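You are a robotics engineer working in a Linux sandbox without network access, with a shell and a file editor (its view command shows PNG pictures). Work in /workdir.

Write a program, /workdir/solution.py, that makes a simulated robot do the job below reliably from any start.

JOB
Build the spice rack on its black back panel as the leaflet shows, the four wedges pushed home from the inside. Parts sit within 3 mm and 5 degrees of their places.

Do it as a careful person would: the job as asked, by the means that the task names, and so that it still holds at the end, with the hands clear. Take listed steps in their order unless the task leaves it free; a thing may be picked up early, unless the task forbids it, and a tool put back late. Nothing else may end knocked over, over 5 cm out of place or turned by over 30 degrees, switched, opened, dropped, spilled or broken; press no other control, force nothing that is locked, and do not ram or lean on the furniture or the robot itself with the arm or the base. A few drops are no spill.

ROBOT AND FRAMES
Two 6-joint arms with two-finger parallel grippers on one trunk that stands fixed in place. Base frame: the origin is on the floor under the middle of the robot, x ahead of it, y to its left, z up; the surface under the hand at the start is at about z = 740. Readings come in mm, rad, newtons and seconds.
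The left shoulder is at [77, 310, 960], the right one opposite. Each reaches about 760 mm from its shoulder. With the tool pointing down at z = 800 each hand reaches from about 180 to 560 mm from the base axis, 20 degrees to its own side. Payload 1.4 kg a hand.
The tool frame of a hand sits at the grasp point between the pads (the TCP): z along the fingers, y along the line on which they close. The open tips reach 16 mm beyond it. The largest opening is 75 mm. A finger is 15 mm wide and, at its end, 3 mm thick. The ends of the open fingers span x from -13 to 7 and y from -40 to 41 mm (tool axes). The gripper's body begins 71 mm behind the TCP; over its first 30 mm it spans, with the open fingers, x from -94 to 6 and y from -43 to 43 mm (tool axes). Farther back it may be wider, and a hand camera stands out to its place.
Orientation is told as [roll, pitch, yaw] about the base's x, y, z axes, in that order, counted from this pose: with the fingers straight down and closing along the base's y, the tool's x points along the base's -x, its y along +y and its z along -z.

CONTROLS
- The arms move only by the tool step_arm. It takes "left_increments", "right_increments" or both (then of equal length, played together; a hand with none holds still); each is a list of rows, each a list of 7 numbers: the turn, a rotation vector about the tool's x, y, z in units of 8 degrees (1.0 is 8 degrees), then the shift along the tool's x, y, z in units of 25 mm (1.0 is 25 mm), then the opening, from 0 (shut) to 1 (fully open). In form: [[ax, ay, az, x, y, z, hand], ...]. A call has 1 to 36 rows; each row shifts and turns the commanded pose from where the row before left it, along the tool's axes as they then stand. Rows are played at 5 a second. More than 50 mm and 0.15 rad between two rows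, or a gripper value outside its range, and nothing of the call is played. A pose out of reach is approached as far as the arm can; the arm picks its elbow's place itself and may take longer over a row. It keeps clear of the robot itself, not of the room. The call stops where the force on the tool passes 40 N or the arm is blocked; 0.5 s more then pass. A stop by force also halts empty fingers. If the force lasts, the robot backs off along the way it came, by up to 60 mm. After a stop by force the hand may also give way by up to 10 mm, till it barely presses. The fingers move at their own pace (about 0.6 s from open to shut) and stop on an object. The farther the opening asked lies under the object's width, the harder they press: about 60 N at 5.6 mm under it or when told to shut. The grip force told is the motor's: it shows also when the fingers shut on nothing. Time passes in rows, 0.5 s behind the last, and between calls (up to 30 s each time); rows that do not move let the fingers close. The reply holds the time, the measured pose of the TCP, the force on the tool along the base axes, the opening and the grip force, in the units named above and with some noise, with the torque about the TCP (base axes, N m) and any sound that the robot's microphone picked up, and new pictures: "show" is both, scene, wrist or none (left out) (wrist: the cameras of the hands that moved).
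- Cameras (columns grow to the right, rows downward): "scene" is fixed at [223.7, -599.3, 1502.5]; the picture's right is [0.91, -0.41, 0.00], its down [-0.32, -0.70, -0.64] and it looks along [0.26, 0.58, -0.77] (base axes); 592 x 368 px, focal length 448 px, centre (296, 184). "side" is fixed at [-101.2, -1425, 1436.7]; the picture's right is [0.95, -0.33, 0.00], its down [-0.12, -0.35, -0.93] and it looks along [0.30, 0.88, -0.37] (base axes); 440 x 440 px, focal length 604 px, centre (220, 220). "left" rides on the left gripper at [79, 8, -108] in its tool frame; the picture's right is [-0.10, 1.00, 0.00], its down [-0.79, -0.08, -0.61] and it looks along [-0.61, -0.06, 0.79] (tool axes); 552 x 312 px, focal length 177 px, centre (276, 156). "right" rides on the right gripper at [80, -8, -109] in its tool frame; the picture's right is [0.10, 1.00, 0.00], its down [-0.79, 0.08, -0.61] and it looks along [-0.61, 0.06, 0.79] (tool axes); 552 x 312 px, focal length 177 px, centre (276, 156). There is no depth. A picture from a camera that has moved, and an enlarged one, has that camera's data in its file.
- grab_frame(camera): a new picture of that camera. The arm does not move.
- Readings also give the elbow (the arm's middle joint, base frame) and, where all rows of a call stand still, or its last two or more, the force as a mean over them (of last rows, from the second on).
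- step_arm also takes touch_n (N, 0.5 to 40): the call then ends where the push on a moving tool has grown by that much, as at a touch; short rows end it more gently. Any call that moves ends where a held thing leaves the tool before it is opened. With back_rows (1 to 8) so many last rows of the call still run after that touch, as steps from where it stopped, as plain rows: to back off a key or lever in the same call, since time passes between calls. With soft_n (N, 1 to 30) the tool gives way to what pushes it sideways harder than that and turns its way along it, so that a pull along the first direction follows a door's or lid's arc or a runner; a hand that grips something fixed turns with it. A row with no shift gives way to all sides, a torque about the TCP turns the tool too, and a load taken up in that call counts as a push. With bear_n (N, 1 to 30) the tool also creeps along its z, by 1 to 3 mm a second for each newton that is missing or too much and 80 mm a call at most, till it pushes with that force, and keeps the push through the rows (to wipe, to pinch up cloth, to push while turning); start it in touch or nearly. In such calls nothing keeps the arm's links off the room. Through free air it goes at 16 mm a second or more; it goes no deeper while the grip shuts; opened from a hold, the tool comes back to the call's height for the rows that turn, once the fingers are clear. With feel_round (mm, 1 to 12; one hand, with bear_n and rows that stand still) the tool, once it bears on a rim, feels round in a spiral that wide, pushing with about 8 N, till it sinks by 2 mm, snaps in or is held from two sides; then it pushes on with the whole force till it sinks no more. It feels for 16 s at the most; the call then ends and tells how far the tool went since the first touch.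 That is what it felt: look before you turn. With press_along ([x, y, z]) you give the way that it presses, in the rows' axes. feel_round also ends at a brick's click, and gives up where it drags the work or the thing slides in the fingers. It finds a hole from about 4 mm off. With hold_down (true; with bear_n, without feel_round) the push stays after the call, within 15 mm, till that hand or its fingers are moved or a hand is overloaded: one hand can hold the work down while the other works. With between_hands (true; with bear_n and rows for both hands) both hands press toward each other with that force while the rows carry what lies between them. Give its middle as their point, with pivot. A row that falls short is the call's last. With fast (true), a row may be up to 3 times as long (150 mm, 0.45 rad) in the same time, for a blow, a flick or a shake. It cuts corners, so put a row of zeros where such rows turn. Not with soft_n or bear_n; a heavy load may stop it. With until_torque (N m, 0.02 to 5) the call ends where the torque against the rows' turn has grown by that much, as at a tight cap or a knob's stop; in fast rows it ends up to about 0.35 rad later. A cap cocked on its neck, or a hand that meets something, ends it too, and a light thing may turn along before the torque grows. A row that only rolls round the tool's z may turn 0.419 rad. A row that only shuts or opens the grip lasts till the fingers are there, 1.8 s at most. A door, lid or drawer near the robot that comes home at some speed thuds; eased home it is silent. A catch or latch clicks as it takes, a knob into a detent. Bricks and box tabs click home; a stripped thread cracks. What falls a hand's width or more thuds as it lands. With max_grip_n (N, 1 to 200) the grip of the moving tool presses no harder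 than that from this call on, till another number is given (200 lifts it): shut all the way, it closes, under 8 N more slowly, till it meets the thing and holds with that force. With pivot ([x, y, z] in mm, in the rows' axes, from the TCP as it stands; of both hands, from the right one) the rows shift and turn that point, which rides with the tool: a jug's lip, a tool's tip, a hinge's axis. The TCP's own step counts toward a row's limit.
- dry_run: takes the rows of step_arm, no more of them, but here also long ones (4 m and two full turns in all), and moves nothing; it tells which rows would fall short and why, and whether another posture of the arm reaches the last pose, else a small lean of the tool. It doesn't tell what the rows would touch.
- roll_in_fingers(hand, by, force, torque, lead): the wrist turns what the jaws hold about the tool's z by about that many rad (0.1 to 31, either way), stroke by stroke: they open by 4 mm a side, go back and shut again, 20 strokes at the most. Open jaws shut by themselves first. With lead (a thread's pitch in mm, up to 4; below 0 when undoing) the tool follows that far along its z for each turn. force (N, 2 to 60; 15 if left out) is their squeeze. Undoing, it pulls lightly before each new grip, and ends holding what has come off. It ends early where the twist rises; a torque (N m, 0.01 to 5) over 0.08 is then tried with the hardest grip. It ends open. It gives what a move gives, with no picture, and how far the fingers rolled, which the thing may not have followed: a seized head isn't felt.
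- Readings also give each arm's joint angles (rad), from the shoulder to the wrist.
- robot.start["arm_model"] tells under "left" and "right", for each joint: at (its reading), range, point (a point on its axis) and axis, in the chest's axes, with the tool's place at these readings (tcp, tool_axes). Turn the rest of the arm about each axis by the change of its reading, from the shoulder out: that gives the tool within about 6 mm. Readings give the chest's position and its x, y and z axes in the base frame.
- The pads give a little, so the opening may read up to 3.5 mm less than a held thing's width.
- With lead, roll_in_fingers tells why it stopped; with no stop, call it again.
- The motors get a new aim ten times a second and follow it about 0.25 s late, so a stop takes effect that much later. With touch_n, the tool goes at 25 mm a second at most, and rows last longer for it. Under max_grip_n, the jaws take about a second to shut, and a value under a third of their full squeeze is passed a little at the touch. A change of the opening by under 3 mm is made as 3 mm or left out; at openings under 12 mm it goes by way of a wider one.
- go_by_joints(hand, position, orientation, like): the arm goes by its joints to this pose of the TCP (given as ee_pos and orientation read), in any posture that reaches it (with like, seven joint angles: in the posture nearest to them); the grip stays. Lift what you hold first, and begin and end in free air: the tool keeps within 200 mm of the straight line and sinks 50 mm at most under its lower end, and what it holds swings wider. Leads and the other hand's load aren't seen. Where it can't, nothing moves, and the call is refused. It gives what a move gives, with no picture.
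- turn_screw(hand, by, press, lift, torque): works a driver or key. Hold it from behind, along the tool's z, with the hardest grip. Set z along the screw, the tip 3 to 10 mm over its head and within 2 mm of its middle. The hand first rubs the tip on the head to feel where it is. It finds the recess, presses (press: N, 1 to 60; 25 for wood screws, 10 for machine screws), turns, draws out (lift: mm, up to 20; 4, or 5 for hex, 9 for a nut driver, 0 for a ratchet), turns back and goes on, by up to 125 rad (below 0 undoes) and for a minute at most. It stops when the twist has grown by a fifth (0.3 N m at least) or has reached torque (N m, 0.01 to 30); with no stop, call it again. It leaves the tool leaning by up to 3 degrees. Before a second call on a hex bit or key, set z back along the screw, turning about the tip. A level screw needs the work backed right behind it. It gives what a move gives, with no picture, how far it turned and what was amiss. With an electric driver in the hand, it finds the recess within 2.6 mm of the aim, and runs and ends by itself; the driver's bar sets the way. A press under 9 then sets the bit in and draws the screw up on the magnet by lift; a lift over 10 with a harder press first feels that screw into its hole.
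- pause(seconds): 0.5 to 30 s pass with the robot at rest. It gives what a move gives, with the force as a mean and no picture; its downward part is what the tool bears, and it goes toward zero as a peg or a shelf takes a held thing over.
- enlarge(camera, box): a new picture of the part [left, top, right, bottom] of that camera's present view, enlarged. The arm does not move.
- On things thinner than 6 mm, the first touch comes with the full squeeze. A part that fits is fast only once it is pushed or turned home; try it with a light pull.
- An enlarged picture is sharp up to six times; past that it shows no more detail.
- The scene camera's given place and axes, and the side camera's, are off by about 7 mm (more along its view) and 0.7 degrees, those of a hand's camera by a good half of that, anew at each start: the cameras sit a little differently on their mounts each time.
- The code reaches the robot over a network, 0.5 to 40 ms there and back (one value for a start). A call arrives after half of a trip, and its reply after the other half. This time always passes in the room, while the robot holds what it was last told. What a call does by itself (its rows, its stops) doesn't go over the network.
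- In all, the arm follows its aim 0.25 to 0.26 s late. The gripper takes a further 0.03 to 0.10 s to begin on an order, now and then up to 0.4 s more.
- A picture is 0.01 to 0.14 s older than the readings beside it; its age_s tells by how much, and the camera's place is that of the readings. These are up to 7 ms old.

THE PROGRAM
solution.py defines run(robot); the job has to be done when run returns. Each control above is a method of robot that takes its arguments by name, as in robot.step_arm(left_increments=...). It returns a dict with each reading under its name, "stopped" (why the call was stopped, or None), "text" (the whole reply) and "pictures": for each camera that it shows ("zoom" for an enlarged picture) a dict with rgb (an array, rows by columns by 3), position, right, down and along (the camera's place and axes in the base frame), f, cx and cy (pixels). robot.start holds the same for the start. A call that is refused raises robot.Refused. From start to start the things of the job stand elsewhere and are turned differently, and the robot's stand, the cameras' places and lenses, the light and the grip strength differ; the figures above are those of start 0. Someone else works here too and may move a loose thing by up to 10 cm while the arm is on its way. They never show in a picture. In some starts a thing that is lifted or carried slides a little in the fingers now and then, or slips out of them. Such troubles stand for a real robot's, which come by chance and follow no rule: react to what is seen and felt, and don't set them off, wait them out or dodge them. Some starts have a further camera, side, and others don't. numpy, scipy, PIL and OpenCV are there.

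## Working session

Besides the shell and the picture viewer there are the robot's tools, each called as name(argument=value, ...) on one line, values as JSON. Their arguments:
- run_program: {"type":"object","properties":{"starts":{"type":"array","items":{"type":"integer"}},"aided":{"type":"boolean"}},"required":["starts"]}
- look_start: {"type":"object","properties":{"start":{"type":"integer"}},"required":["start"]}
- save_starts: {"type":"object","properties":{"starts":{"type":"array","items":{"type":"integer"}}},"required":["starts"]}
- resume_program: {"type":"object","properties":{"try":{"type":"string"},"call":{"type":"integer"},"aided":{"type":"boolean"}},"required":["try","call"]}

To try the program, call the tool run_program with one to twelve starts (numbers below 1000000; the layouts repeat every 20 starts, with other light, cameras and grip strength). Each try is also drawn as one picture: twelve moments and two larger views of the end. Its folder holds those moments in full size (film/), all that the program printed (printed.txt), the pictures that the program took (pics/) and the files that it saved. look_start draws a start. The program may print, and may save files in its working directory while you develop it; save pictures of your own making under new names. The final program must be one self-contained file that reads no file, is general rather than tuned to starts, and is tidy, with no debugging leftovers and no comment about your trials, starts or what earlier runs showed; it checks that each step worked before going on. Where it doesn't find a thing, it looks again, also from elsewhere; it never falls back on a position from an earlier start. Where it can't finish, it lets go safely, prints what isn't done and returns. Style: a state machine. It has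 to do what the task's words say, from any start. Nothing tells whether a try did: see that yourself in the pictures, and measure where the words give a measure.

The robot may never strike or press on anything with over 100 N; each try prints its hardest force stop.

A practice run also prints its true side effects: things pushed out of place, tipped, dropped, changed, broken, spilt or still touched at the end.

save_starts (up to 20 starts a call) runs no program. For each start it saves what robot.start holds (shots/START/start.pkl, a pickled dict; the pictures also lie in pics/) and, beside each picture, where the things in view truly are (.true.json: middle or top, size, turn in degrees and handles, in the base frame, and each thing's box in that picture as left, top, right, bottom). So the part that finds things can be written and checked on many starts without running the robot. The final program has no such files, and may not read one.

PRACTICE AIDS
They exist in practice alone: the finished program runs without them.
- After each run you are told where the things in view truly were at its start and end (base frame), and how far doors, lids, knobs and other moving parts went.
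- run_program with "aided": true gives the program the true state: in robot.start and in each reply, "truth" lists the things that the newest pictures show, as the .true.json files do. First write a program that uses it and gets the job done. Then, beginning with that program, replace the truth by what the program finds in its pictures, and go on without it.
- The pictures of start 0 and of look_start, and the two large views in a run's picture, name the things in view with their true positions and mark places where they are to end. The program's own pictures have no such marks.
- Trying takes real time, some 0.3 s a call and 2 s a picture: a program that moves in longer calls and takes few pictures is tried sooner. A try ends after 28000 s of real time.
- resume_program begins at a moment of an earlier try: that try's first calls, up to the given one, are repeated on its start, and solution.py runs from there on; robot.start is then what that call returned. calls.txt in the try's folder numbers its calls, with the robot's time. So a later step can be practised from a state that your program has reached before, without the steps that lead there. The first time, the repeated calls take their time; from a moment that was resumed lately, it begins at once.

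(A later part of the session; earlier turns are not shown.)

run_program(starts=[60,61,62,63,64,65,66,67,68,69,70,71])

```text
start 60: the program ran to its end; ended at 1146 s after 1154 calls; force stops 0; side effects: none; picture: runs/032_start60/film.png
truly, at the start (base frame, mm): spice rack back middle [499.0, -40.0, 746.0], turned -95.0 degrees; birch side panel middle [500.0, 210.0, 795.0], turned 0.0 degrees; white shelf strip middle [500.0, -215.0, 776.0], turned 0.0 degrees; oak guard rail middle [328.0, 114.0, 744.0], turned 103.0 degrees; walnut wedge middle [645.0, 256.0, 751.0], turned 160.0 degrees; walnut wedge middle [620.0, 310.0, 751.0], turned -15.0 degrees; birch side panel middle [500.0, 155.0, 795.0], turned 0.0 degrees; white shelf strip middle [500.0, -270.0, 776.0], turned 0.0 degrees; oak guard rail middle [309.0, -202.0, 744.0], turned -82.0 degrees; walnut wedge middle [488.0, -335.0, 751.0], turned -18.0 degrees; walnut wedge middle [647.0, -79.0, 751.0], turned 67.0 degrees; black divider middle [500.0, 265.0, 776.0], turned 0.0 degrees; green rocker switch middle [360.0, 510.0, 760.0], turned -90.0 degrees; white rocker switch middle [440.0, 510.0, 760.0], turned -90.0 degrees; clear fuse cover middle [335.0, 630.0, 752.0], turned -90.0 degrees; yellow rocker switch middle [520.0, 510.0, 760.0], turned -90.0 degrees
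truly, at the end (base frame, mm): spice rack back middle [422.0, -24.0, 746.0], turned -93.0 degrees; birch side panel middle [427.0, 76.0, 790.0], turned -3.0 degrees; white shelf strip middle [437.0, -25.0, 782.0], turned 87.0 degrees; oak guard rail middle [390.0, -22.0, 816.0], turned 87.0 degrees; walnut wedge middle [485.0, 73.0, 832.0], turned 87.0 degrees; walnut wedge middle [395.0, 78.0, 832.0], turned 87.0 degrees; birch side panel middle [417.0, -124.0, 790.0], turned -3.0 degrees; white shelf strip middle [347.0, -20.0, 782.0], turned 87.0 degrees; oak guard rail middle [480.0, -27.0, 816.0], turned -93.0 degrees; walnut wedge middle [385.0, -122.0, 832.0], turned -93.0 degrees; walnut wedge middle [475.0, -128.0, 832.0], turned -93.0 degrees; black divider middle [392.0, -23.0, 782.0], turned -3.0 degrees; green rocker switch middle [360.0, 510.0, 760.0], turned -90.0 degrees; blue plug middle [297.0, -521.0, 747.0], turned 0.0 degrees; blue plug middle [342.0, -521.0, 747.0], turned 0.0 degrees; green plug middle [382.0, -521.0, 747.0], turned 0.0 degrees
back_offs 2 again 1 | Setback: a rail cannot be made out in the fingers | END c1154 11 mounted; real 38 min cpu 292 s

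start 61: the program ran to its end; ended at 1369 s after 1269 calls; force stops 0; side effects: none; picture: runs/032_start61/film.png
truly, at the start (base frame, mm): spice rack back middle [518.0, -74.0, 746.0], turned -112.0 degrees; birch side panel middle [500.0, 160.0, 795.0], turned 0.0 degrees; white shelf strip middle [500.0, -265.0, 776.0], turned 0.0 degrees; oak guard rail middle [296.0, 80.0, 744.0], turned -89.0 degrees; walnut wedge middle [373.0, 225.0, 751.0], turned -143.0 degrees; walnut wedge middle [695.0, 181.0, 751.0], turned -15.0 degrees; birch side panel middle [500.0, 105.0, 795.0], turned 0.0 degrees; white shelf strip middle [500.0, -320.0, 776.0], turned 0.0 degrees; oak guard rail middle [320.0, -203.0, 744.0], turned -79.0 degrees; walnut wedge middle [438.0, -394.0, 751.0], turned -154.0 degrees; walnut wedge middle [341.0, -378.0, 751.0], turned -169.0 degrees; black divider middle [500.0, 215.0, 776.0], turned 0.0 degrees; green rocker switch middle [360.0, 460.0, 760.0], turned -90.0 degrees; white rocker switch middle [440.0, 460.0, 760.0], turned -90.0 degrees; clear fuse cover middle [335.0, 580.0, 752.0], turned -90.0 degrees; yellow rocker switch middle [520.0, 460.0, 760.0], turned -90.0 degrees
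truly, at the end (base frame, mm): spice rack back middle [387.0, -91.0, 746.0], turned -93.0 degrees; birch side panel middle [392.0, 9.0, 790.0], turned -3.0 degrees; white shelf strip middle [312.0, -86.0, 782.0], turned 87.0 degrees; oak guard rail middle [445.0, -93.0, 817.0], turned -93.0 degrees; walnut wedge middle [360.0, 11.0, 832.0], turned 87.0 degrees; walnut wedge middle [450.0, 6.0, 832.0], turned 87.0 degrees; birch side panel middle [381.0, -190.0, 790.0], turned -3.0 degrees; white shelf strip middle [402.0, -91.0, 782.0], turned 87.0 degrees; oak guard rail middle [355.0, -89.0, 817.0], turned -93.0 degrees; walnut wedge middle [439.0, -194.0, 832.0], turned -93.0 degrees; walnut wedge middle [349.0, -188.0, 832.0], turned -93.0 degrees; black divider middle [357.0, -89.0, 782.0], turned -3.0 degrees; green rocker switch middle [360.0, 460.0, 760.0], turned -90.0 degrees; white rocker switch middle [440.0, 460.0, 760.0], turned -90.0 degrees; blue plug middle [297.0, -571.0, 747.0], turned 0.0 degrees; blue plug middle [342.0, -571.0, 747.0], turned 0.0 degrees
back_offs 3 again 0 | Setback: a rail cannot be made out in the fingers | Setback: a rail cannot be made out in the fingers | Setback: a rail cannot be made out in the fingers | Setback: a rail is not where it was | Setback: a rail is not where it was | Setback: no wedge is in sight and in reach | END c1269 11 mounted; real 41 min cpu 340 s

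start 62: the program ran to its end; ended at 961 s after 1023 calls; force stops 0; side effects: none; picture: runs/032_start62/film.png
truly, at the start (base frame, mm): spice rack back middle [530.0, -10.0, 746.0], turned 93.0 degrees; birch side panel middle [500.0, 210.0, 795.0], turned 0.0 degrees; white shelf strip middle [500.0, -215.0, 776.0], turned 0.0 degrees; oak guard rail middle [321.0, 122.0, 744.0], turned -104.0 degrees; walnut wedge middle [384.0, 324.0, 751.0], turned 114.0 degrees; walnut wedge middle [667.0, 199.0, 751.0], turned -18.0 degrees; birch side panel middle [500.0, 155.0, 795.0], turned 0.0 degrees; white shelf strip middle [500.0, -270.0, 776.0], turned 0.0 degrees; oak guard rail middle [318.0, -216.0, 744.0], turned 86.0 degrees; walnut wedge middle [303.0, -388.0, 751.0], turned -104.0 degrees; walnut wedge middle [385.0, -374.0, 751.0], turned 50.0 degrees; black divider middle [500.0, 265.0, 776.0], turned 0.0 degrees; green rocker switch middle [360.0, 510.0, 760.0], turned -90.0 degrees; white rocker switch middle [440.0, 510.0, 760.0], turned -90.0 degrees; clear fuse cover middle [335.0, 630.0, 752.0], turned -90.0 degrees; yellow rocker switch middle [520.0, 510.0, 760.0], turned -90.0 degrees
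truly, at the end (base frame, mm): spice rack back middle [410.0, -37.0, 746.0], turned 89.0 degrees; birch side panel middle [409.0, -137.0, 790.0], turned 180.0 degrees; white shelf strip middle [485.0, -37.0, 782.0], turned 89.0 degrees; oak guard rail middle [352.0, -36.0, 816.0], turned -91.0 degrees; walnut wedge middle [353.0, 64.0, 832.0], turned 89.0 degrees; walnut wedge middle [443.0, 64.0, 832.0], turned 90.0 degrees; birch side panel middle [411.0, 63.0, 790.0], turned 180.0 degrees; white shelf strip middle [395.0, -36.0, 782.0], turned 89.0 degrees; oak guard rail middle [442.0, -37.0, 817.0], turned 89.0 degrees; walnut wedge middle [352.0, -137.0, 832.0], turned -91.0 degrees; walnut wedge middle [442.0, -138.0, 832.0], turned -90.0 degrees; black divider middle [441.0, -37.0, 782.0], turned 0.0 degrees; green rocker switch middle [360.0, 510.0, 760.0], turned -90.0 degrees; blue plug middle [297.0, -521.0, 747.0], turned 0.0 degrees; blue plug middle [342.0, -521.0, 747.0], turned 0.0 degrees; green plug middle [382.0, -521.0, 747.0], turned 0.0 degrees
back_offs 2 again 0 | END c1023 11 mounted; real 34 min cpu 229 s

start 63: the program ran to its end; ended at 1116 s after 1150 calls; force stops 10, the hardest at 47 N; side effects: none; picture: runs/032_start63/film.png
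truly, at the start (base frame, mm): spice rack back middle [462.0, -14.0, 746.0], turned -91.0 degrees; birch side panel middle [450.0, 210.0, 795.0], turned 0.0 degrees; white shelf strip middle [450.0, -215.0, 776.0], turned 0.0 degrees; oak guard rail middle [278.0, 142.0, 744.0], turned -87.0 degrees; walnut wedge middle [289.0, 347.0, 751.0], turned 77.0 degrees; walnut wedge middle [591.0, 291.0, 751.0], turned -119.0 degrees; birch side panel middle [450.0, 155.0, 795.0], turned 0.0 degrees; white shelf strip middle [450.0, -270.0, 776.0], turned 0.0 degrees; oak guard rail middle [275.0, -205.0, 744.0], turned -84.0 degrees; walnut wedge middle [581.0, -181.0, 751.0], turned -6.0 degrees; walnut wedge middle [452.0, -393.0, 751.0], turned -31.0 degrees; black divider middle [450.0, 265.0, 776.0], turned 0.0 degrees; green rocker switch middle [310.0, 510.0, 760.0], turned -90.0 degrees; white rocker switch middle [390.0, 510.0, 760.0], turned -90.0 degrees; yellow rocker switch middle [470.0, 510.0, 760.0], turned -90.0 degrees
truly, at the end (base frame, mm): spice rack back middle [418.0, -23.0, 746.0], turned -94.0 degrees; birch side panel middle [424.0, 77.0, 790.0], turned -4.0 degrees; white shelf strip middle [432.0, -24.0, 782.0], turned 86.0 degrees; oak guard rail middle [386.0, -21.0, 816.0], turned -94.0 degrees; walnut wedge middle [250.0, -42.0, 751.0], turned -90.0 degrees; walnut wedge middle [591.0, 291.0, 751.0], turned -119.0 degrees; birch side panel middle [411.0, -123.0, 790.0], turned -4.0 degrees; white shelf strip middle [343.0, -18.0, 782.0], turned 86.0 degrees; oak guard rail middle [475.0, -27.0, 816.0], turned -94.0 degrees; walnut wedge middle [581.0, -181.0, 751.0], turned -6.0 degrees; walnut wedge middle [452.0, -393.0, 751.0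], turned -31.0 degrees; black divider middle [388.0, -21.0, 782.0], turned -4.0 degrees; green rocker switch middle [310.0, 510.0, 760.0], turned -90.0 degrees; blue plug middle [292.0, -521.0, 747.0], turned 0.0 degrees; green plug middle [332.0, -521.0, 747.0], turned 0.0 degrees; white rocker switch middle [390.0, 510.0, 760.0], turned -90.0 degrees
back_offs 7 again 0 | stopped: stopped in row 3 (left hand): the force on the tool pas | Setback: the left arm was stopped: stopped in row 3 (left hand): the force on the tool pas | Setback: the left arm was stopped: stopped in row 3 (left hand): the force on the tool pas | Setback: the left arm was stopped: stopped in row 3 (left hand): the force on the tool pas | Setback: the left arm was stopped: stopped in row 3 (left hand): the force on the tool pas | Setback: the left arm was stopped: stopped in row 3 (left hand): the force on the tool pas | Setback: the left arm was stopped: stopped in row 3 (left hand): the force on the tool pas | Not done: 1 x shelf, 4 x wedge | END c1150 7 mounted; real 37 min cpu 317 s

start 64: the program ran to its end; ended at 1133 s after 1148 calls; force stops 0; side effects: none; picture: runs/032_start64/film.png
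truly, at the start (base frame, mm): spice rack back middle [526.0, -17.0, 746.0], turned -86.0 degrees; birch side panel middle [500.0, 210.0, 795.0], turned 0.0 degrees; white shelf strip middle [500.0, -215.0, 776.0], turned 0.0 degrees; oak guard rail middle [312.0, 116.0, 744.0], turned -102.0 degrees; walnut wedge middle [659.0, 339.0, 751.0], turned 7.0 degrees; walnut wedge middle [530.0, 345.0, 751.0], turned -93.0 degrees; birch side panel middle [500.0, 155.0, 795.0], turned 0.0 degrees; white shelf strip middle [500.0, -270.0, 776.0], turned 0.0 degrees; oak guard rail middle [341.0, -267.0, 744.0], turned 91.0 degrees; walnut wedge middle [391.0, 4.0, 751.0], turned -93.0 degrees; walnut wedge middle [639.0, -181.0, 751.0], turned 172.0 degrees; black divider middle [500.0, 265.0, 776.0], turned 0.0 degrees; green rocker switch middle [360.0, 510.0, 760.0], turned -90.0 degrees; clear fuse cover middle [335.0, 630.0, 752.0], turned -90.0 degrees; white rocker switch middle [440.0, 510.0, 760.0], turned -90.0 degrees; switch panel fascia middle [470.0, 720.0, 782.0], turned -90.0 degrees
truly, at the end (base frame, mm): spice rack back middle [414.0, -51.0, 746.0], turned -94.0 degrees; birch side panel middle [422.0, 49.0, 790.0], turned -4.0 degrees; white shelf strip middle [429.0, -53.0, 782.0], turned 86.0 degrees; oak guard rail middle [472.0, -55.0, 816.0], turned -95.0 degrees; walnut wedge middle [375.0, -149.0, 832.0], turned -94.0 degrees; walnut wedge middle [480.0, 45.0, 832.0], turned 86.0 degrees; birch side panel middle [407.0, -151.0, 790.0], turned -4.0 degrees; white shelf strip middle [339.0, -46.0, 782.0], turned 86.0 degrees; oak guard rail middle [383.0, -48.0, 816.0], turned 86.0 degrees; walnut wedge middle [390.0, 51.0, 832.0], turned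 86.0 degrees; walnut wedge middle [464.0, -155.0, 832.0], turned -94.0 degrees; black divider middle [384.0, -49.0, 782.0], turned -4.0 degrees; green rocker switch middle [360.0, 510.0, 760.0], turned -90.0 degrees; blue plug middle [297.0, -521.0, 747.0], turned 0.0 degrees; blue plug middle [343.0, -521.0, 747.0], turned 0.0 degrees; green plug middle [382.0, -521.0, 747.0], turned 0.0 degrees
back_offs 2 again 1 | Setback: a rail cannot be made out in the fingers | END c1148 11 mounted; real 38 min cpu 298 s

start 65: the program ran to its end; ended at 1012 s after 1035 calls; force stops 0; side effects: none; picture: runs/032_start65/film.png
truly, at the start (base frame, mm): spice rack back middle [491.0, -22.0, 746.0], turned 96.0 degrees; birch side panel middle [500.0, 210.0, 795.0], turned 0.0 degrees; white shelf strip middle [500.0, -215.0, 776.0], turned 0.0 degrees; oak guard rail middle [297.0, 85.0, 744.0], turned 79.0 degrees; walnut wedge middle [708.0, 268.0, 751.0], turned 7.0 degrees; walnut wedge middle [681.0, 360.0, 751.0], turned 63.0 degrees; birch side panel middle [500.0, 155.0, 795.0], turned 0.0 degrees; white shelf strip middle [500.0, -270.0, 776.0], turned 0.0 degrees; oak guard rail middle [300.0, -285.0, 744.0], turned -104.0 degrees; walnut wedge middle [635.0, -60.0, 751.0], turned 114.0 degrees; walnut wedge middle [512.0, -328.0, 751.0], turned -145.0 degrees; black divider middle [500.0, 265.0, 776.0], turned 0.0 degrees; green rocker switch middle [360.0, 510.0, 760.0], turned -90.0 degrees; white rocker switch middle [440.0, 510.0, 760.0], turned -90.0 degrees; yellow rocker switch middle [520.0, 510.0, 760.0], turned -90.0 degrees
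truly, at the end (base frame, mm): spice rack back middle [416.0, -35.0, 746.0], turned 89.0 degrees; birch side panel middle [414.0, -135.0, 790.0], turned 179.0 degrees; white shelf strip middle [401.0, -35.0, 782.0], turned 89.0 degrees; oak guard rail middle [448.0, -35.0, 816.0], turned 89.0 degrees; walnut wedge middle [446.0, -135.0, 832.0], turned -91.0 degrees; walnut wedge middle [359.0, 66.0, 832.0], turned 89.0 degrees; birch side panel middle [417.0, 65.0, 790.0], turned 179.0 degrees; white shelf strip middle [491.0, -36.0, 782.0], turned 89.0 degrees; oak guard rail middle [358.0, -34.0, 816.0], turned -91.0 degrees; walnut wedge middle [449.0, 65.0, 832.0], turned 89.0 degrees; walnut wedge middle [356.0, -135.0, 832.0], turned -91.0 degrees; black divider middle [446.0, -35.0, 782.0], turned -1.0 degrees; green rocker switch middle [360.0, 510.0, 760.0], turned -90.0 degrees; blue plug middle [297.0, -521.0, 747.0], turned 0.0 degrees; blue plug middle [342.0, -521.0, 747.0], turned 0.0 degrees; green plug middle [382.0, -521.0, 747.0], turned 0.0 degrees
back_offs 0 again 1 | END c1035 11 mounted; real 34 min cpu 259 s

start 66: the program ran to its end; ended at 1113 s after 987 calls; force stops 0; side effects: none; picture: runs/032_start66/film.png
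truly, at the start (base frame, mm): spice rack back middle [454.0, -25.0, 746.0], turned -99.0 degrees; birch side panel middle [450.0, 210.0, 795.0], turned 0.0 degrees; white shelf strip middle [450.0, -215.0, 776.0], turned 0.0 degrees; oak guard rail middle [277.0, 124.0, 744.0], turned -84.0 degrees; walnut wedge middle [567.0, 325.0, 751.0], turned 72.0 degrees; walnut wedge middle [477.0, 328.0, 751.0], turned -9.0 degrees; birch side panel middle [450.0, 155.0, 795.0], turned 0.0 degrees; white shelf strip middle [450.0, -270.0, 776.0], turned 0.0 degrees; oak guard rail middle [276.0, -249.0, 744.0], turned 87.0 degrees; walnut wedge middle [293.0, -71.0, 751.0], turned 73.0 degrees; walnut wedge middle [564.0, -381.0, 751.0], turned 108.0 degrees; black divider middle [450.0, 265.0, 776.0], turned 0.0 degrees; white rocker switch middle [390.0, 510.0, 760.0], turned -90.0 degrees; green rocker switch middle [310.0, 510.0, 760.0], turned -90.0 degrees; yellow rocker switch middle [470.0, 510.0, 760.0], turned -90.0 degrees; leaflet middle [715.0, -121.0, 873.0], turned -87.0 degrees
truly, at the end (base frame, mm): spice rack back middle [427.0, -32.0, 746.0], turned -86.0 degrees; birch side panel middle [420.0, 67.0, 790.0], turned 4.0 degrees; white shelf strip middle [442.0, -32.0, 782.0], turned 94.0 degrees; oak guard rail middle [395.0, -34.0, 816.0], turned -86.0 degrees; walnut wedge middle [491.0, -129.0, 832.0], turned -86.0 degrees; walnut wedge middle [401.0, -134.0, 832.0], turned -86.0 degrees; birch side panel middle [433.0, -132.0, 790.0], turned 4.0 degrees; white shelf strip middle [352.0, -38.0, 782.0], turned 94.0 degrees; oak guard rail middle [485.0, -29.0, 816.0], turned 94.0 degrees; walnut wedge middle [388.0, 66.0, 832.0], turned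 94.0 degrees; walnut wedge middle [253.0, 113.0, 746.0], turned 31.0 degrees; black divider middle [397.0, -34.0, 782.0], turned 4.0 degrees; green rocker switch middle [310.0, 510.0, 760.0], turned -90.0 degrees; white rocker switch middle [390.0, 510.0, 760.0], turned -90.0 degrees; blue plug middle [293.0, -521.0, 747.0], turned 0.0 degrees; green plug middle [332.0, -521.0, 747.0], turned 0.0 degrees
back_offs 0 again 0 | in sight and in reach | Setback: no wedge is in sight and in reach | Setback: no wedge is in sight and in reach | Setback: the right arm cannot get to where it is needed | Setback: the right arm cannot get to where it is needed | Setback: the right arm cannot get to where it is needed | Setback: the right arm cannot get to where it is needed | Setback: the right arm cannot get to where it is needed | Setback: the right arm cannot get to where it is needed | Setback: the right arm cannot get to where it is needed | Setback: the right arm cannot get to where it is needed | Setback: the right arm cannot get to where it is needed | Not done: 1 x wedge | END c987 10 mounted; real 35 min cpu 284 s

start 67: the program ran to its end; ended at 1466 s after 1401 calls; force stops 0; side effects: none; picture: runs/032_start67/film.png
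truly, at the start (base frame, mm): spice rack back middle [528.0, -33.0, 746.0], turned -101.0 degrees; birch side panel middle [500.0, 210.0, 795.0], turned 0.0 degrees; white shelf strip middle [500.0, -215.0, 776.0], turned 0.0 degrees; oak guard rail middle [610.0, 311.0, 744.0], turned 177.0 degrees; walnut wedge middle [367.0, 252.0, 751.0], turned -81.0 degrees; walnut wedge middle [539.0, 368.0, 751.0], turned -155.0 degrees; birch side panel middle [500.0, 155.0, 795.0], turned 0.0 degrees; white shelf strip middle [500.0, -270.0, 776.0], turned 0.0 degrees; oak guard rail middle [324.0, -38.0, 744.0], turned 67.0 degrees; walnut wedge middle [475.0, -367.0, 751.0], turned 4.0 degrees; walnut wedge middle [511.0, -424.0, 751.0], turned -64.0 degrees; black divider middle [500.0, 265.0, 776.0], turned 0.0 degrees; green rocker switch middle [360.0, 510.0, 760.0], turned -90.0 degrees; clear fuse cover middle [335.0, 630.0, 752.0], turned -90.0 degrees; white rocker switch middle [440.0, 510.0, 760.0], turned -90.0 degrees; yellow rocker switch middle [520.0, 510.0, 760.0], turned -90.0 degrees
truly, at the end (base frame, mm): spice rack back middle [421.0, -34.0, 746.0], turned -91.0 degrees; birch side panel middle [422.0, 65.0, 790.0], turned -1.0 degrees; white shelf strip middle [436.0, -35.0, 782.0], turned 89.0 degrees; oak guard rail middle [479.0, -35.0, 816.0], turned 89.0 degrees; walnut wedge middle [388.0, -135.0, 832.0], turned -91.0 degrees; walnut wedge middle [390.0, 66.0, 832.0], turned 90.0 degrees; birch side panel middle [420.0, -135.0, 790.0], turned -1.0 degrees; white shelf strip middle [346.0, -34.0, 782.0], turned 89.0 degrees; oak guard rail middle [389.0, -34.0, 816.0], turned 89.0 degrees; walnut wedge middle [478.0, -136.0, 832.0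], turned -91.0 degrees; walnut wedge middle [511.0, -424.0, 751.0], turned -64.0 degrees; black divider middle [391.0, -34.0, 782.0], turned -1.0 degrees; green rocker switch middle [360.0, 510.0, 760.0], turned -90.0 degrees; blue plug middle [297.0, -521.0, 747.0], turned 0.0 degrees; blue plug middle [342.0, -521.0, 747.0], turned 0.0 degrees; green plug middle [382.0, -521.0, 747.0], turned 0.0 degrees
back_offs 4 again 0 | Setback: no wedge is in sight and in reach | Setback: no wedge is in sight and in reach | Setback: no wedge is in sight and in reach | Setback: no wedge is in sight and in reach | Setback: no wedge is in sight and in reach | Setback: no wedge is in sight and in reach | Setback: no wedge is in sight and in reach | Setback: no wedge is in sight and in reach | Setback: no wedge is in sight and in reach | Setback: no wedge is in sight and in reach | Setback: no wedge is in sight and in reach | Setback: no wedge is in sight and in reach | Setback: no wedge is in sight and in reach | Not done: 1 x wedge | END c1401 10 mounted; real 41 min cpu 363 s

start 68: the program ran to its end; ended at 1544 s after 1396 calls; force stops 0; side effects: none; picture: runs/032_start68/film.png
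truly, at the start (base frame, mm): spice rack back middle [519.0, -20.0, 746.0], turned -87.0 degrees; birch side panel middle [500.0, 210.0, 795.0], turned 0.0 degrees; white shelf strip middle [500.0, -215.0, 776.0], turned 0.0 degrees; oak guard rail middle [362.0, 146.0, 744.0], turned -88.0 degrees; walnut wedge middle [297.0, 280.0, 751.0], turned -127.0 degrees; walnut wedge middle [657.0, 348.0, 751.0], turned 94.0 degrees; birch side panel middle [500.0, 155.0, 795.0], turned 0.0 degrees; white shelf strip middle [500.0, -270.0, 776.0], turned 0.0 degrees; oak guard rail middle [299.0, -182.0, 744.0], turned -88.0 degrees; walnut wedge middle [502.0, -362.0, 751.0], turned -11.0 degrees; walnut wedge middle [482.0, -427.0, 751.0], turned 142.0 degrees; black divider middle [500.0, 265.0, 776.0], turned 0.0 degrees; green rocker switch middle [360.0, 510.0, 760.0], turned -90.0 degrees; white rocker switch middle [440.0, 510.0, 760.0], turned -90.0 degrees; clear fuse cover middle [335.0, 630.0, 752.0], turned -90.0 degrees; yellow rocker switch middle [520.0, 510.0, 760.0], turned -90.0 degrees
truly, at the end (base frame, mm): spice rack back middle [412.0, -35.0, 746.0], turned -92.0 degrees; birch side panel middle [414.0, 65.0, 790.0], turned -1.0 degrees; white shelf strip middle [427.0, -35.0, 782.0], turned 89.0 degrees; oak guard rail middle [470.0, -36.0, 816.0], turned 89.0 degrees; walnut wedge middle [383.0, 66.0, 832.0], turned 89.0 degrees; walnut wedge middle [472.0, 64.0, 832.0], turned 89.0 degrees; birch side panel middle [409.0, -134.0, 790.0], turned -1.0 degrees; white shelf strip middle [337.0, -32.0, 782.0], turned 89.0 degrees; oak guard rail middle [380.0, -34.0, 817.0], turned -91.0 degrees; walnut wedge middle [378.0, -134.0, 832.0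], turned -91.0 degrees; walnut wedge middle [467.0, -136.0, 832.0], turned -91.0 degrees; black divider middle [382.0, -34.0, 782.0], turned -1.0 degrees; green rocker switch middle [360.0, 510.0, 760.0], turned -90.0 degrees; blue plug middle [297.0, -521.0, 747.0], turned 0.0 degrees; blue plug middle [342.0, -521.0, 747.0], turned 0.0 degrees; green plug middle [382.0, -521.0, 747.0], turned 0.0 degrees
back_offs 0 again 3 | Setback: the right arm was stopped: stopped in row 1 (right hand): the held thing left the | Setback: no wedge is in sight and in reach | Setback: a wedge is not where it was | Setback: no wedge is in sight and in reach | Setback: no wedge is in sight and in reach | Setback: no wedge is in sight and in reach | Setback: no wedge is in sight and in reach | Setback: no wedge is in sight and in reach | Setback: no wedge is in sight and in reach | END c1396 11 mounted; real 42 min cpu 395 s

start 69: the program ran to its end; ended at 854 s after 854 calls; force stops 0; side effects: none; picture: runs/032_start69/film.png
truly, at the start (base frame, mm): spice rack back middle [524.0, -26.0, 746.0], turned -91.0 degrees; birch side panel middle [500.0, 210.0, 795.0], turned 0.0 degrees; white shelf strip middle [500.0, -215.0, 776.0], turned 0.0 degrees; oak guard rail middle [331.0, 78.0, 744.0], turned -82.0 degrees; walnut wedge middle [408.0, 336.0, 751.0], turned -141.0 degrees; walnut wedge middle [675.0, 216.0, 751.0], turned -42.0 degrees; birch side panel middle [500.0, 155.0, 795.0], turned 0.0 degrees; white shelf strip middle [500.0, -270.0, 776.0], turned 0.0 degrees; oak guard rail middle [334.0, -193.0, 744.0], turned -85.0 degrees; walnut wedge middle [616.0, -366.0, 751.0], turned 86.0 degrees; walnut wedge middle [440.0,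 -343.0, 751.0], turned 156.0 degrees; black divider middle [500.0, 265.0, 776.0], turned 0.0 degrees; green rocker switch middle [360.0, 510.0, 760.0], turned -90.0 degrees; blue plug middle [297.0, -521.0, 747.0], turned 0.0 degrees; blue plug middle [342.0, -521.0, 747.0], turned 0.0 degrees; green plug middle [382.0, -521.0, 747.0], turned 0.0 degrees
truly, at the end (base frame, mm): spice rack back middle [427.0, -20.0, 746.0], turned -87.0 degrees; birch side panel middle [422.0, 80.0, 790.0], turned 3.0 degrees; white shelf strip middle [442.0, -18.0, 782.0], turned 93.0 degrees; oak guard rail middle [395.0, -21.0, 816.0], turned -87.0 degrees; walnut wedge middle [390.0, 78.0, 832.0], turned 93.0 degrees; walnut wedge middle [490.0, -117.0, 832.0], turned -87.0 degrees; birch side panel middle [432.0, -119.0, 790.0], turned 3.0 degrees; white shelf strip middle [353.0, -23.0, 782.0], turned 93.0 degrees; oak guard rail middle [485.0, -17.0, 816.0], turned -87.0 degrees; walnut wedge middle [480.0, 84.0, 832.0], turned 93.0 degrees; walnut wedge middle [400.0, -122.0, 832.0], turned -87.0 degrees; black divider middle [397.0, -21.0, 782.0], turned 3.0 degrees; green rocker switch middle [360.0, 510.0, 760.0], turned -90.0 degrees; blue plug middle [297.0, -521.0, 747.0], turned 0.0 degrees; blue plug middle [342.0, -521.0, 747.0], turned 0.0 degrees; green plug middle [382.0, -521.0, 747.0], turned 0.0 degrees
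back_offs 0 again 0 | END c854 11 mounted; real 31 min cpu 235 s

start 70: the program ran to its end; ended at 984 s after 1005 calls; force stops 0; side effects: none; picture: runs/032_start70/film.png
truly, at the start (base frame, mm): spice rack back middle [382.0, -19.0, 746.0], turned -89.0 degrees; birch side panel middle [400.0, 210.0, 795.0], turned 0.0 degrees; white shelf strip middle [400.0, -215.0, 776.0], turned 0.0 degrees; oak guard rail middle [226.0, 82.0, 744.0], turned -95.0 degrees; walnut wedge middle [501.0, 310.0, 751.0], turned -164.0 degrees; walnut wedge middle [210.0, 279.0, 751.0], turned 101.0 degrees; birch side panel middle [400.0, 155.0, 795.0], turned 0.0 degrees; white shelf strip middle [400.0, -270.0, 776.0], turned 0.0 degrees; oak guard rail middle [218.0, -194.0, 744.0], turned -96.0 degrees; walnut wedge middle [317.0, -353.0, 751.0], turned 88.0 degrees; walnut wedge middle [519.0, -359.0, 751.0], turned -128.0 degrees; black divider middle [400.0, 265.0, 776.0], turned 0.0 degrees; leaflet middle [643.0, 41.0, 873.0], turned -92.0 degrees; green plug middle [282.0, -521.0, 747.0], turned 0.0 degrees; green plug middle [327.0, -521.0, 747.0], turned 0.0 degrees; blue plug middle [242.0, -521.0, 747.0], turned 0.0 degrees
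truly, at the end (base frame, mm): spice rack back middle [382.0, -18.0, 746.0], turned -89.0 degrees; birch side panel middle [380.0, 82.0, 790.0], turned 1.0 degrees; white shelf strip middle [397.0, -18.0, 782.0], turned 91.0 degrees; oak guard rail middle [350.0, -19.0, 816.0], turned -89.0 degrees; walnut wedge middle [439.0, 83.0, 832.0], turned 91.0 degrees; walnut wedge middle [348.0, 82.0, 832.0], turned 91.0 degrees; birch side panel middle [384.0, -118.0, 790.0], turned 1.0 degrees; white shelf strip middle [307.0, -20.0, 782.0], turned 91.0 degrees; oak guard rail middle [440.0, -17.0, 816.0], turned -89.0 degrees; walnut wedge middle [352.0, -119.0, 832.0], turned -89.0 degrees; walnut wedge middle [442.0, -118.0, 832.0], turned -89.0 degrees; black divider middle [353.0, -19.0, 782.0], turned 1.0 degrees; green rocker switch middle [260.0, 510.0, 760.0], turned -90.0 degrees; white rocker switch middle [340.0, 510.0, 760.0], turned -90.0 degrees; green plug middle [282.0, -521.0, 747.0], turned 0.0 degrees; green plug middle [327.0, -521.0, 747.0], turned 0.0 degrees
back_offs 2 again 0 | Setback: a rail is not where it was | Setback: the left arm fell short | Setback: the left arm was stopped: stopped in row 9 (left hand): the arm was blocked (fore | Setback: the left arm was stopped: stopped in row 2 (left hand): the arm was blocked; the  | END c1005 11 mounted; real 35 min cpu 291 s

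start 71: the program ran to its end; ended at 876 s after 884 calls; force stops 0; side effects: none; picture: runs/032_start71/film.png
truly, at the start (base frame, mm): spice rack back middle [539.0, -89.0, 746.0], turned -88.0 degrees; birch side panel middle [500.0, 160.0, 795.0], turned 0.0 degrees; white shelf strip middle [500.0, -265.0, 776.0], turned 0.0 degrees; oak guard rail middle [317.0, 42.0, 744.0], turned 101.0 degrees; walnut wedge middle [337.0, 268.0, 751.0], turned 64.0 degrees; walnut wedge middle [443.0, 277.0, 751.0], turned 47.0 degrees; birch side panel middle [500.0, 105.0, 795.0], turned 0.0 degrees; white shelf strip middle [500.0, -320.0, 776.0], turned 0.0 degrees; oak guard rail middle [306.0, -230.0, 744.0], turned -95.0 degrees; walnut wedge middle [461.0, -393.0, 751.0], turned 119.0 degrees; walnut wedge middle [581.0, -406.0, 751.0], turned 99.0 degrees; black divider middle [500.0, 215.0, 776.0], turned 0.0 degrees; blue plug middle [297.0, -571.0, 747.0], turned 0.0 degrees; blue plug middle [342.0, -571.0, 747.0], turned 0.0 degrees; green plug middle [382.0, -571.0, 747.0], turned 0.0 degrees; green plug middle [427.0, -571.0, 747.0], turned 0.0 degrees
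truly, at the end (base frame, mm): spice rack back middle [384.0, -82.0, 746.0], turned -90.0 degrees; birch side panel middle [385.0, 18.0, 790.0], turned 0.0 degrees; white shelf strip middle [309.0, -81.0, 782.0], turned 90.0 degrees; oak guard rail middle [442.0, -82.0, 817.0], turned 90.0 degrees; walnut wedge middle [353.0, 18.0, 832.0], turned 89.0 degrees; walnut wedge middle [441.0, -183.0, 832.0], turned -90.0 degrees; birch side panel middle [384.0, -182.0, 790.0], turned 0.0 degrees; white shelf strip middle [399.0, -82.0, 782.0], turned 90.0 degrees; oak guard rail middle [352.0, -82.0, 817.0], turned -90.0 degrees; walnut wedge middle [352.0, -183.0, 832.0], turned -90.0 degrees; walnut wedge middle [442.0, 18.0, 832.0], turned 90.0 degrees; black divider middle [354.0, -82.0, 782.0], turned 0.0 degrees; green rocker switch middle [360.0, 460.0, 760.0], turned -90.0 degrees; white rocker switch middle [440.0, 460.0, 760.0], turned -90.0 degrees; blue plug middle [297.0, -571.0, 747.0], turned 0.0 degrees; clear fuse cover middle [335.0, 580.0, 752.0], turned -90.0 degrees
back_offs 0 again 0 | Setback: no wedge is in sight and in reach | END c884 11 mounted; real 31 min cpu 228 s
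```

```bash
cd /workdir; ls runs/032_start60 | head -20; cut -c1-420 runs/032_start63/log.txt | tail -42
```

```text
L
calls.txt
film
film.png
log.txt
pics
printed.txt
solution.py
 set_aside c1042 L150(0.77 back 3.6/0.3) L151(0.77) put_down c1048 L152(0.77) td(8.5 16N) TEXT c1058 stopped in row 3 (left hand): the force on the tool passed its limit at 45 N (the readings are from after the stop); the commanded pose is now the measured one
Setback: the left arm was stopped: stopped in row 3 (left hand): the force on the tool passed its limit at 45 N (the readings are from after the stop); the commanded pose is now the measured one

 recover c1058
 set_aside c1058 put_down c1058 L153(0.79) td(5.6 9N) TEXT c1067 stopped in row 3 (left hand): the force on the tool passed its limit at 44 N (the readings are from after the stop); the commanded pose is now the measured one
Setback: the left arm was stopped: stopped in row 3 (left hand): the force on the tool passed its limit at 44 N (the readings are from after the stop); the commanded pose is now the measured one

 recover c1067
 set_aside c1067 put_down c1067 L154(0.78) td(5.7 11N) TEXT c1076 stopped in row 3 (left hand): the force on the tool passed its limit at 45 N (the readings are from after the stop); the commanded pose is now the measured one
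Setback: the left arm was stopped: stopped in row 3 (left hand): the force on the tool passed its limit at 45 N (the readings are from after the stop); the commanded pose is now the measured one

 recover c1076
 set_aside c1076 put_down c1076 L155(0.78) td(5.8 12N) TEXT c1086 stopped in row 3 (left hand): the force on the tool passed its limit at 43 N (the readings are from after the stop); the commanded pose is now the measured one
Setback: the left arm was stopped: stopped in row 3 (left hand): the force on the tool passed its limit at 43 N (the readings are from after the stop); the commanded pose is now the measured one

 recover c1086
 set_aside c1086 put_down c1086 L156(0.78) td(5.8 10N) TEXT c1096 stopped in row 3 (left hand): the force on the tool passed its limit at 44 N (the readings are from after the stop); the commanded pose is now the measured one
Setback: the left arm was stopped: stopped in row 3 (left hand): the force on the tool passed its limit at 44 N (the readings are from after the stop); the commanded pose is now the measured one

 recover c1096
 set_aside c1096 put_down c1096 L157(0.78) td(6.2 7N) TEXT c1106 stopped in row 3 (left hand): the force on the tool passed its limit at 43 N (the readings are from after the stop); the commanded pose is now the measured one
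Setback: the left arm was stopped: stopped in row 3 (left hand): the force on the tool passed its limit at 43 N (the readings are from after the stop); the commanded pose is now the measured one

 recover c1106
 set_aside c1106 put_down c1106 L158(0.78) td(6.2 10N) TEXT c1116 stopped in row 3 (left hand): the force on the tool passed its limit at 43 N (the readings are from after the stop); the commanded pose is now the measured one
Setback: the left arm was stopped: stopped in row 3 (left hand): the force on the tool passed its limit at 43 N (the readings are from after the stop); the commanded pose is now the measured one

 recover c1116
 set_aside c1116 put_down c1116 L159(0.81) td(6.7 11N) TEXT c1126 stopped in row 3 (left hand): the force on the tool passed its limit at 45 N (the readings are from after the stop); the commanded pose is now the measured one
Setback: the left arm was stopped: stopped in row 3 (left hand): the force on the tool passed its limit at 45 N (the readings are from after the stop); the commanded pose is now the measured one

 recover c1126
 set_aside c1126 put_down c1126 L160(0.78) td(6.7 9N) TEXT c1136 stopped in row 3 (left hand): the force on the tool passed its limit at 42 N (the readings are from after the stop); the commanded pose is now the measured one
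Setback: the left arm was stopped: stopped in row 3 (left hand): the force on the tool passed its limit at 42 N (the readings are from after the stop); the commanded pose is now the measured one

 recover c1136
 set_aside c1136 put_down c1136 L161(0.81) td(7.0 12N) TEXT c1146 stopped in row 3 (left hand): the force on the tool passed its limit at 47 N (the readings are from after the stop); the commanded pose is now the measured one
Setback: the left arm was stopped: stopped in row 3 (left hand): the force on the tool passed its limit at 47 N (the readings are from after the stop); the commanded pose is now the measured one

 finish c1146 TEXT c1147 stopped in row 1 (left hand): the force on the tool changed by as much as was asked; the commanded pose now lies on the row's line, as far along as the tool got
Not done: 1 x shelf, 4 x wedge
END c1150 7 mounted; real 37 min cpu 317 s
```

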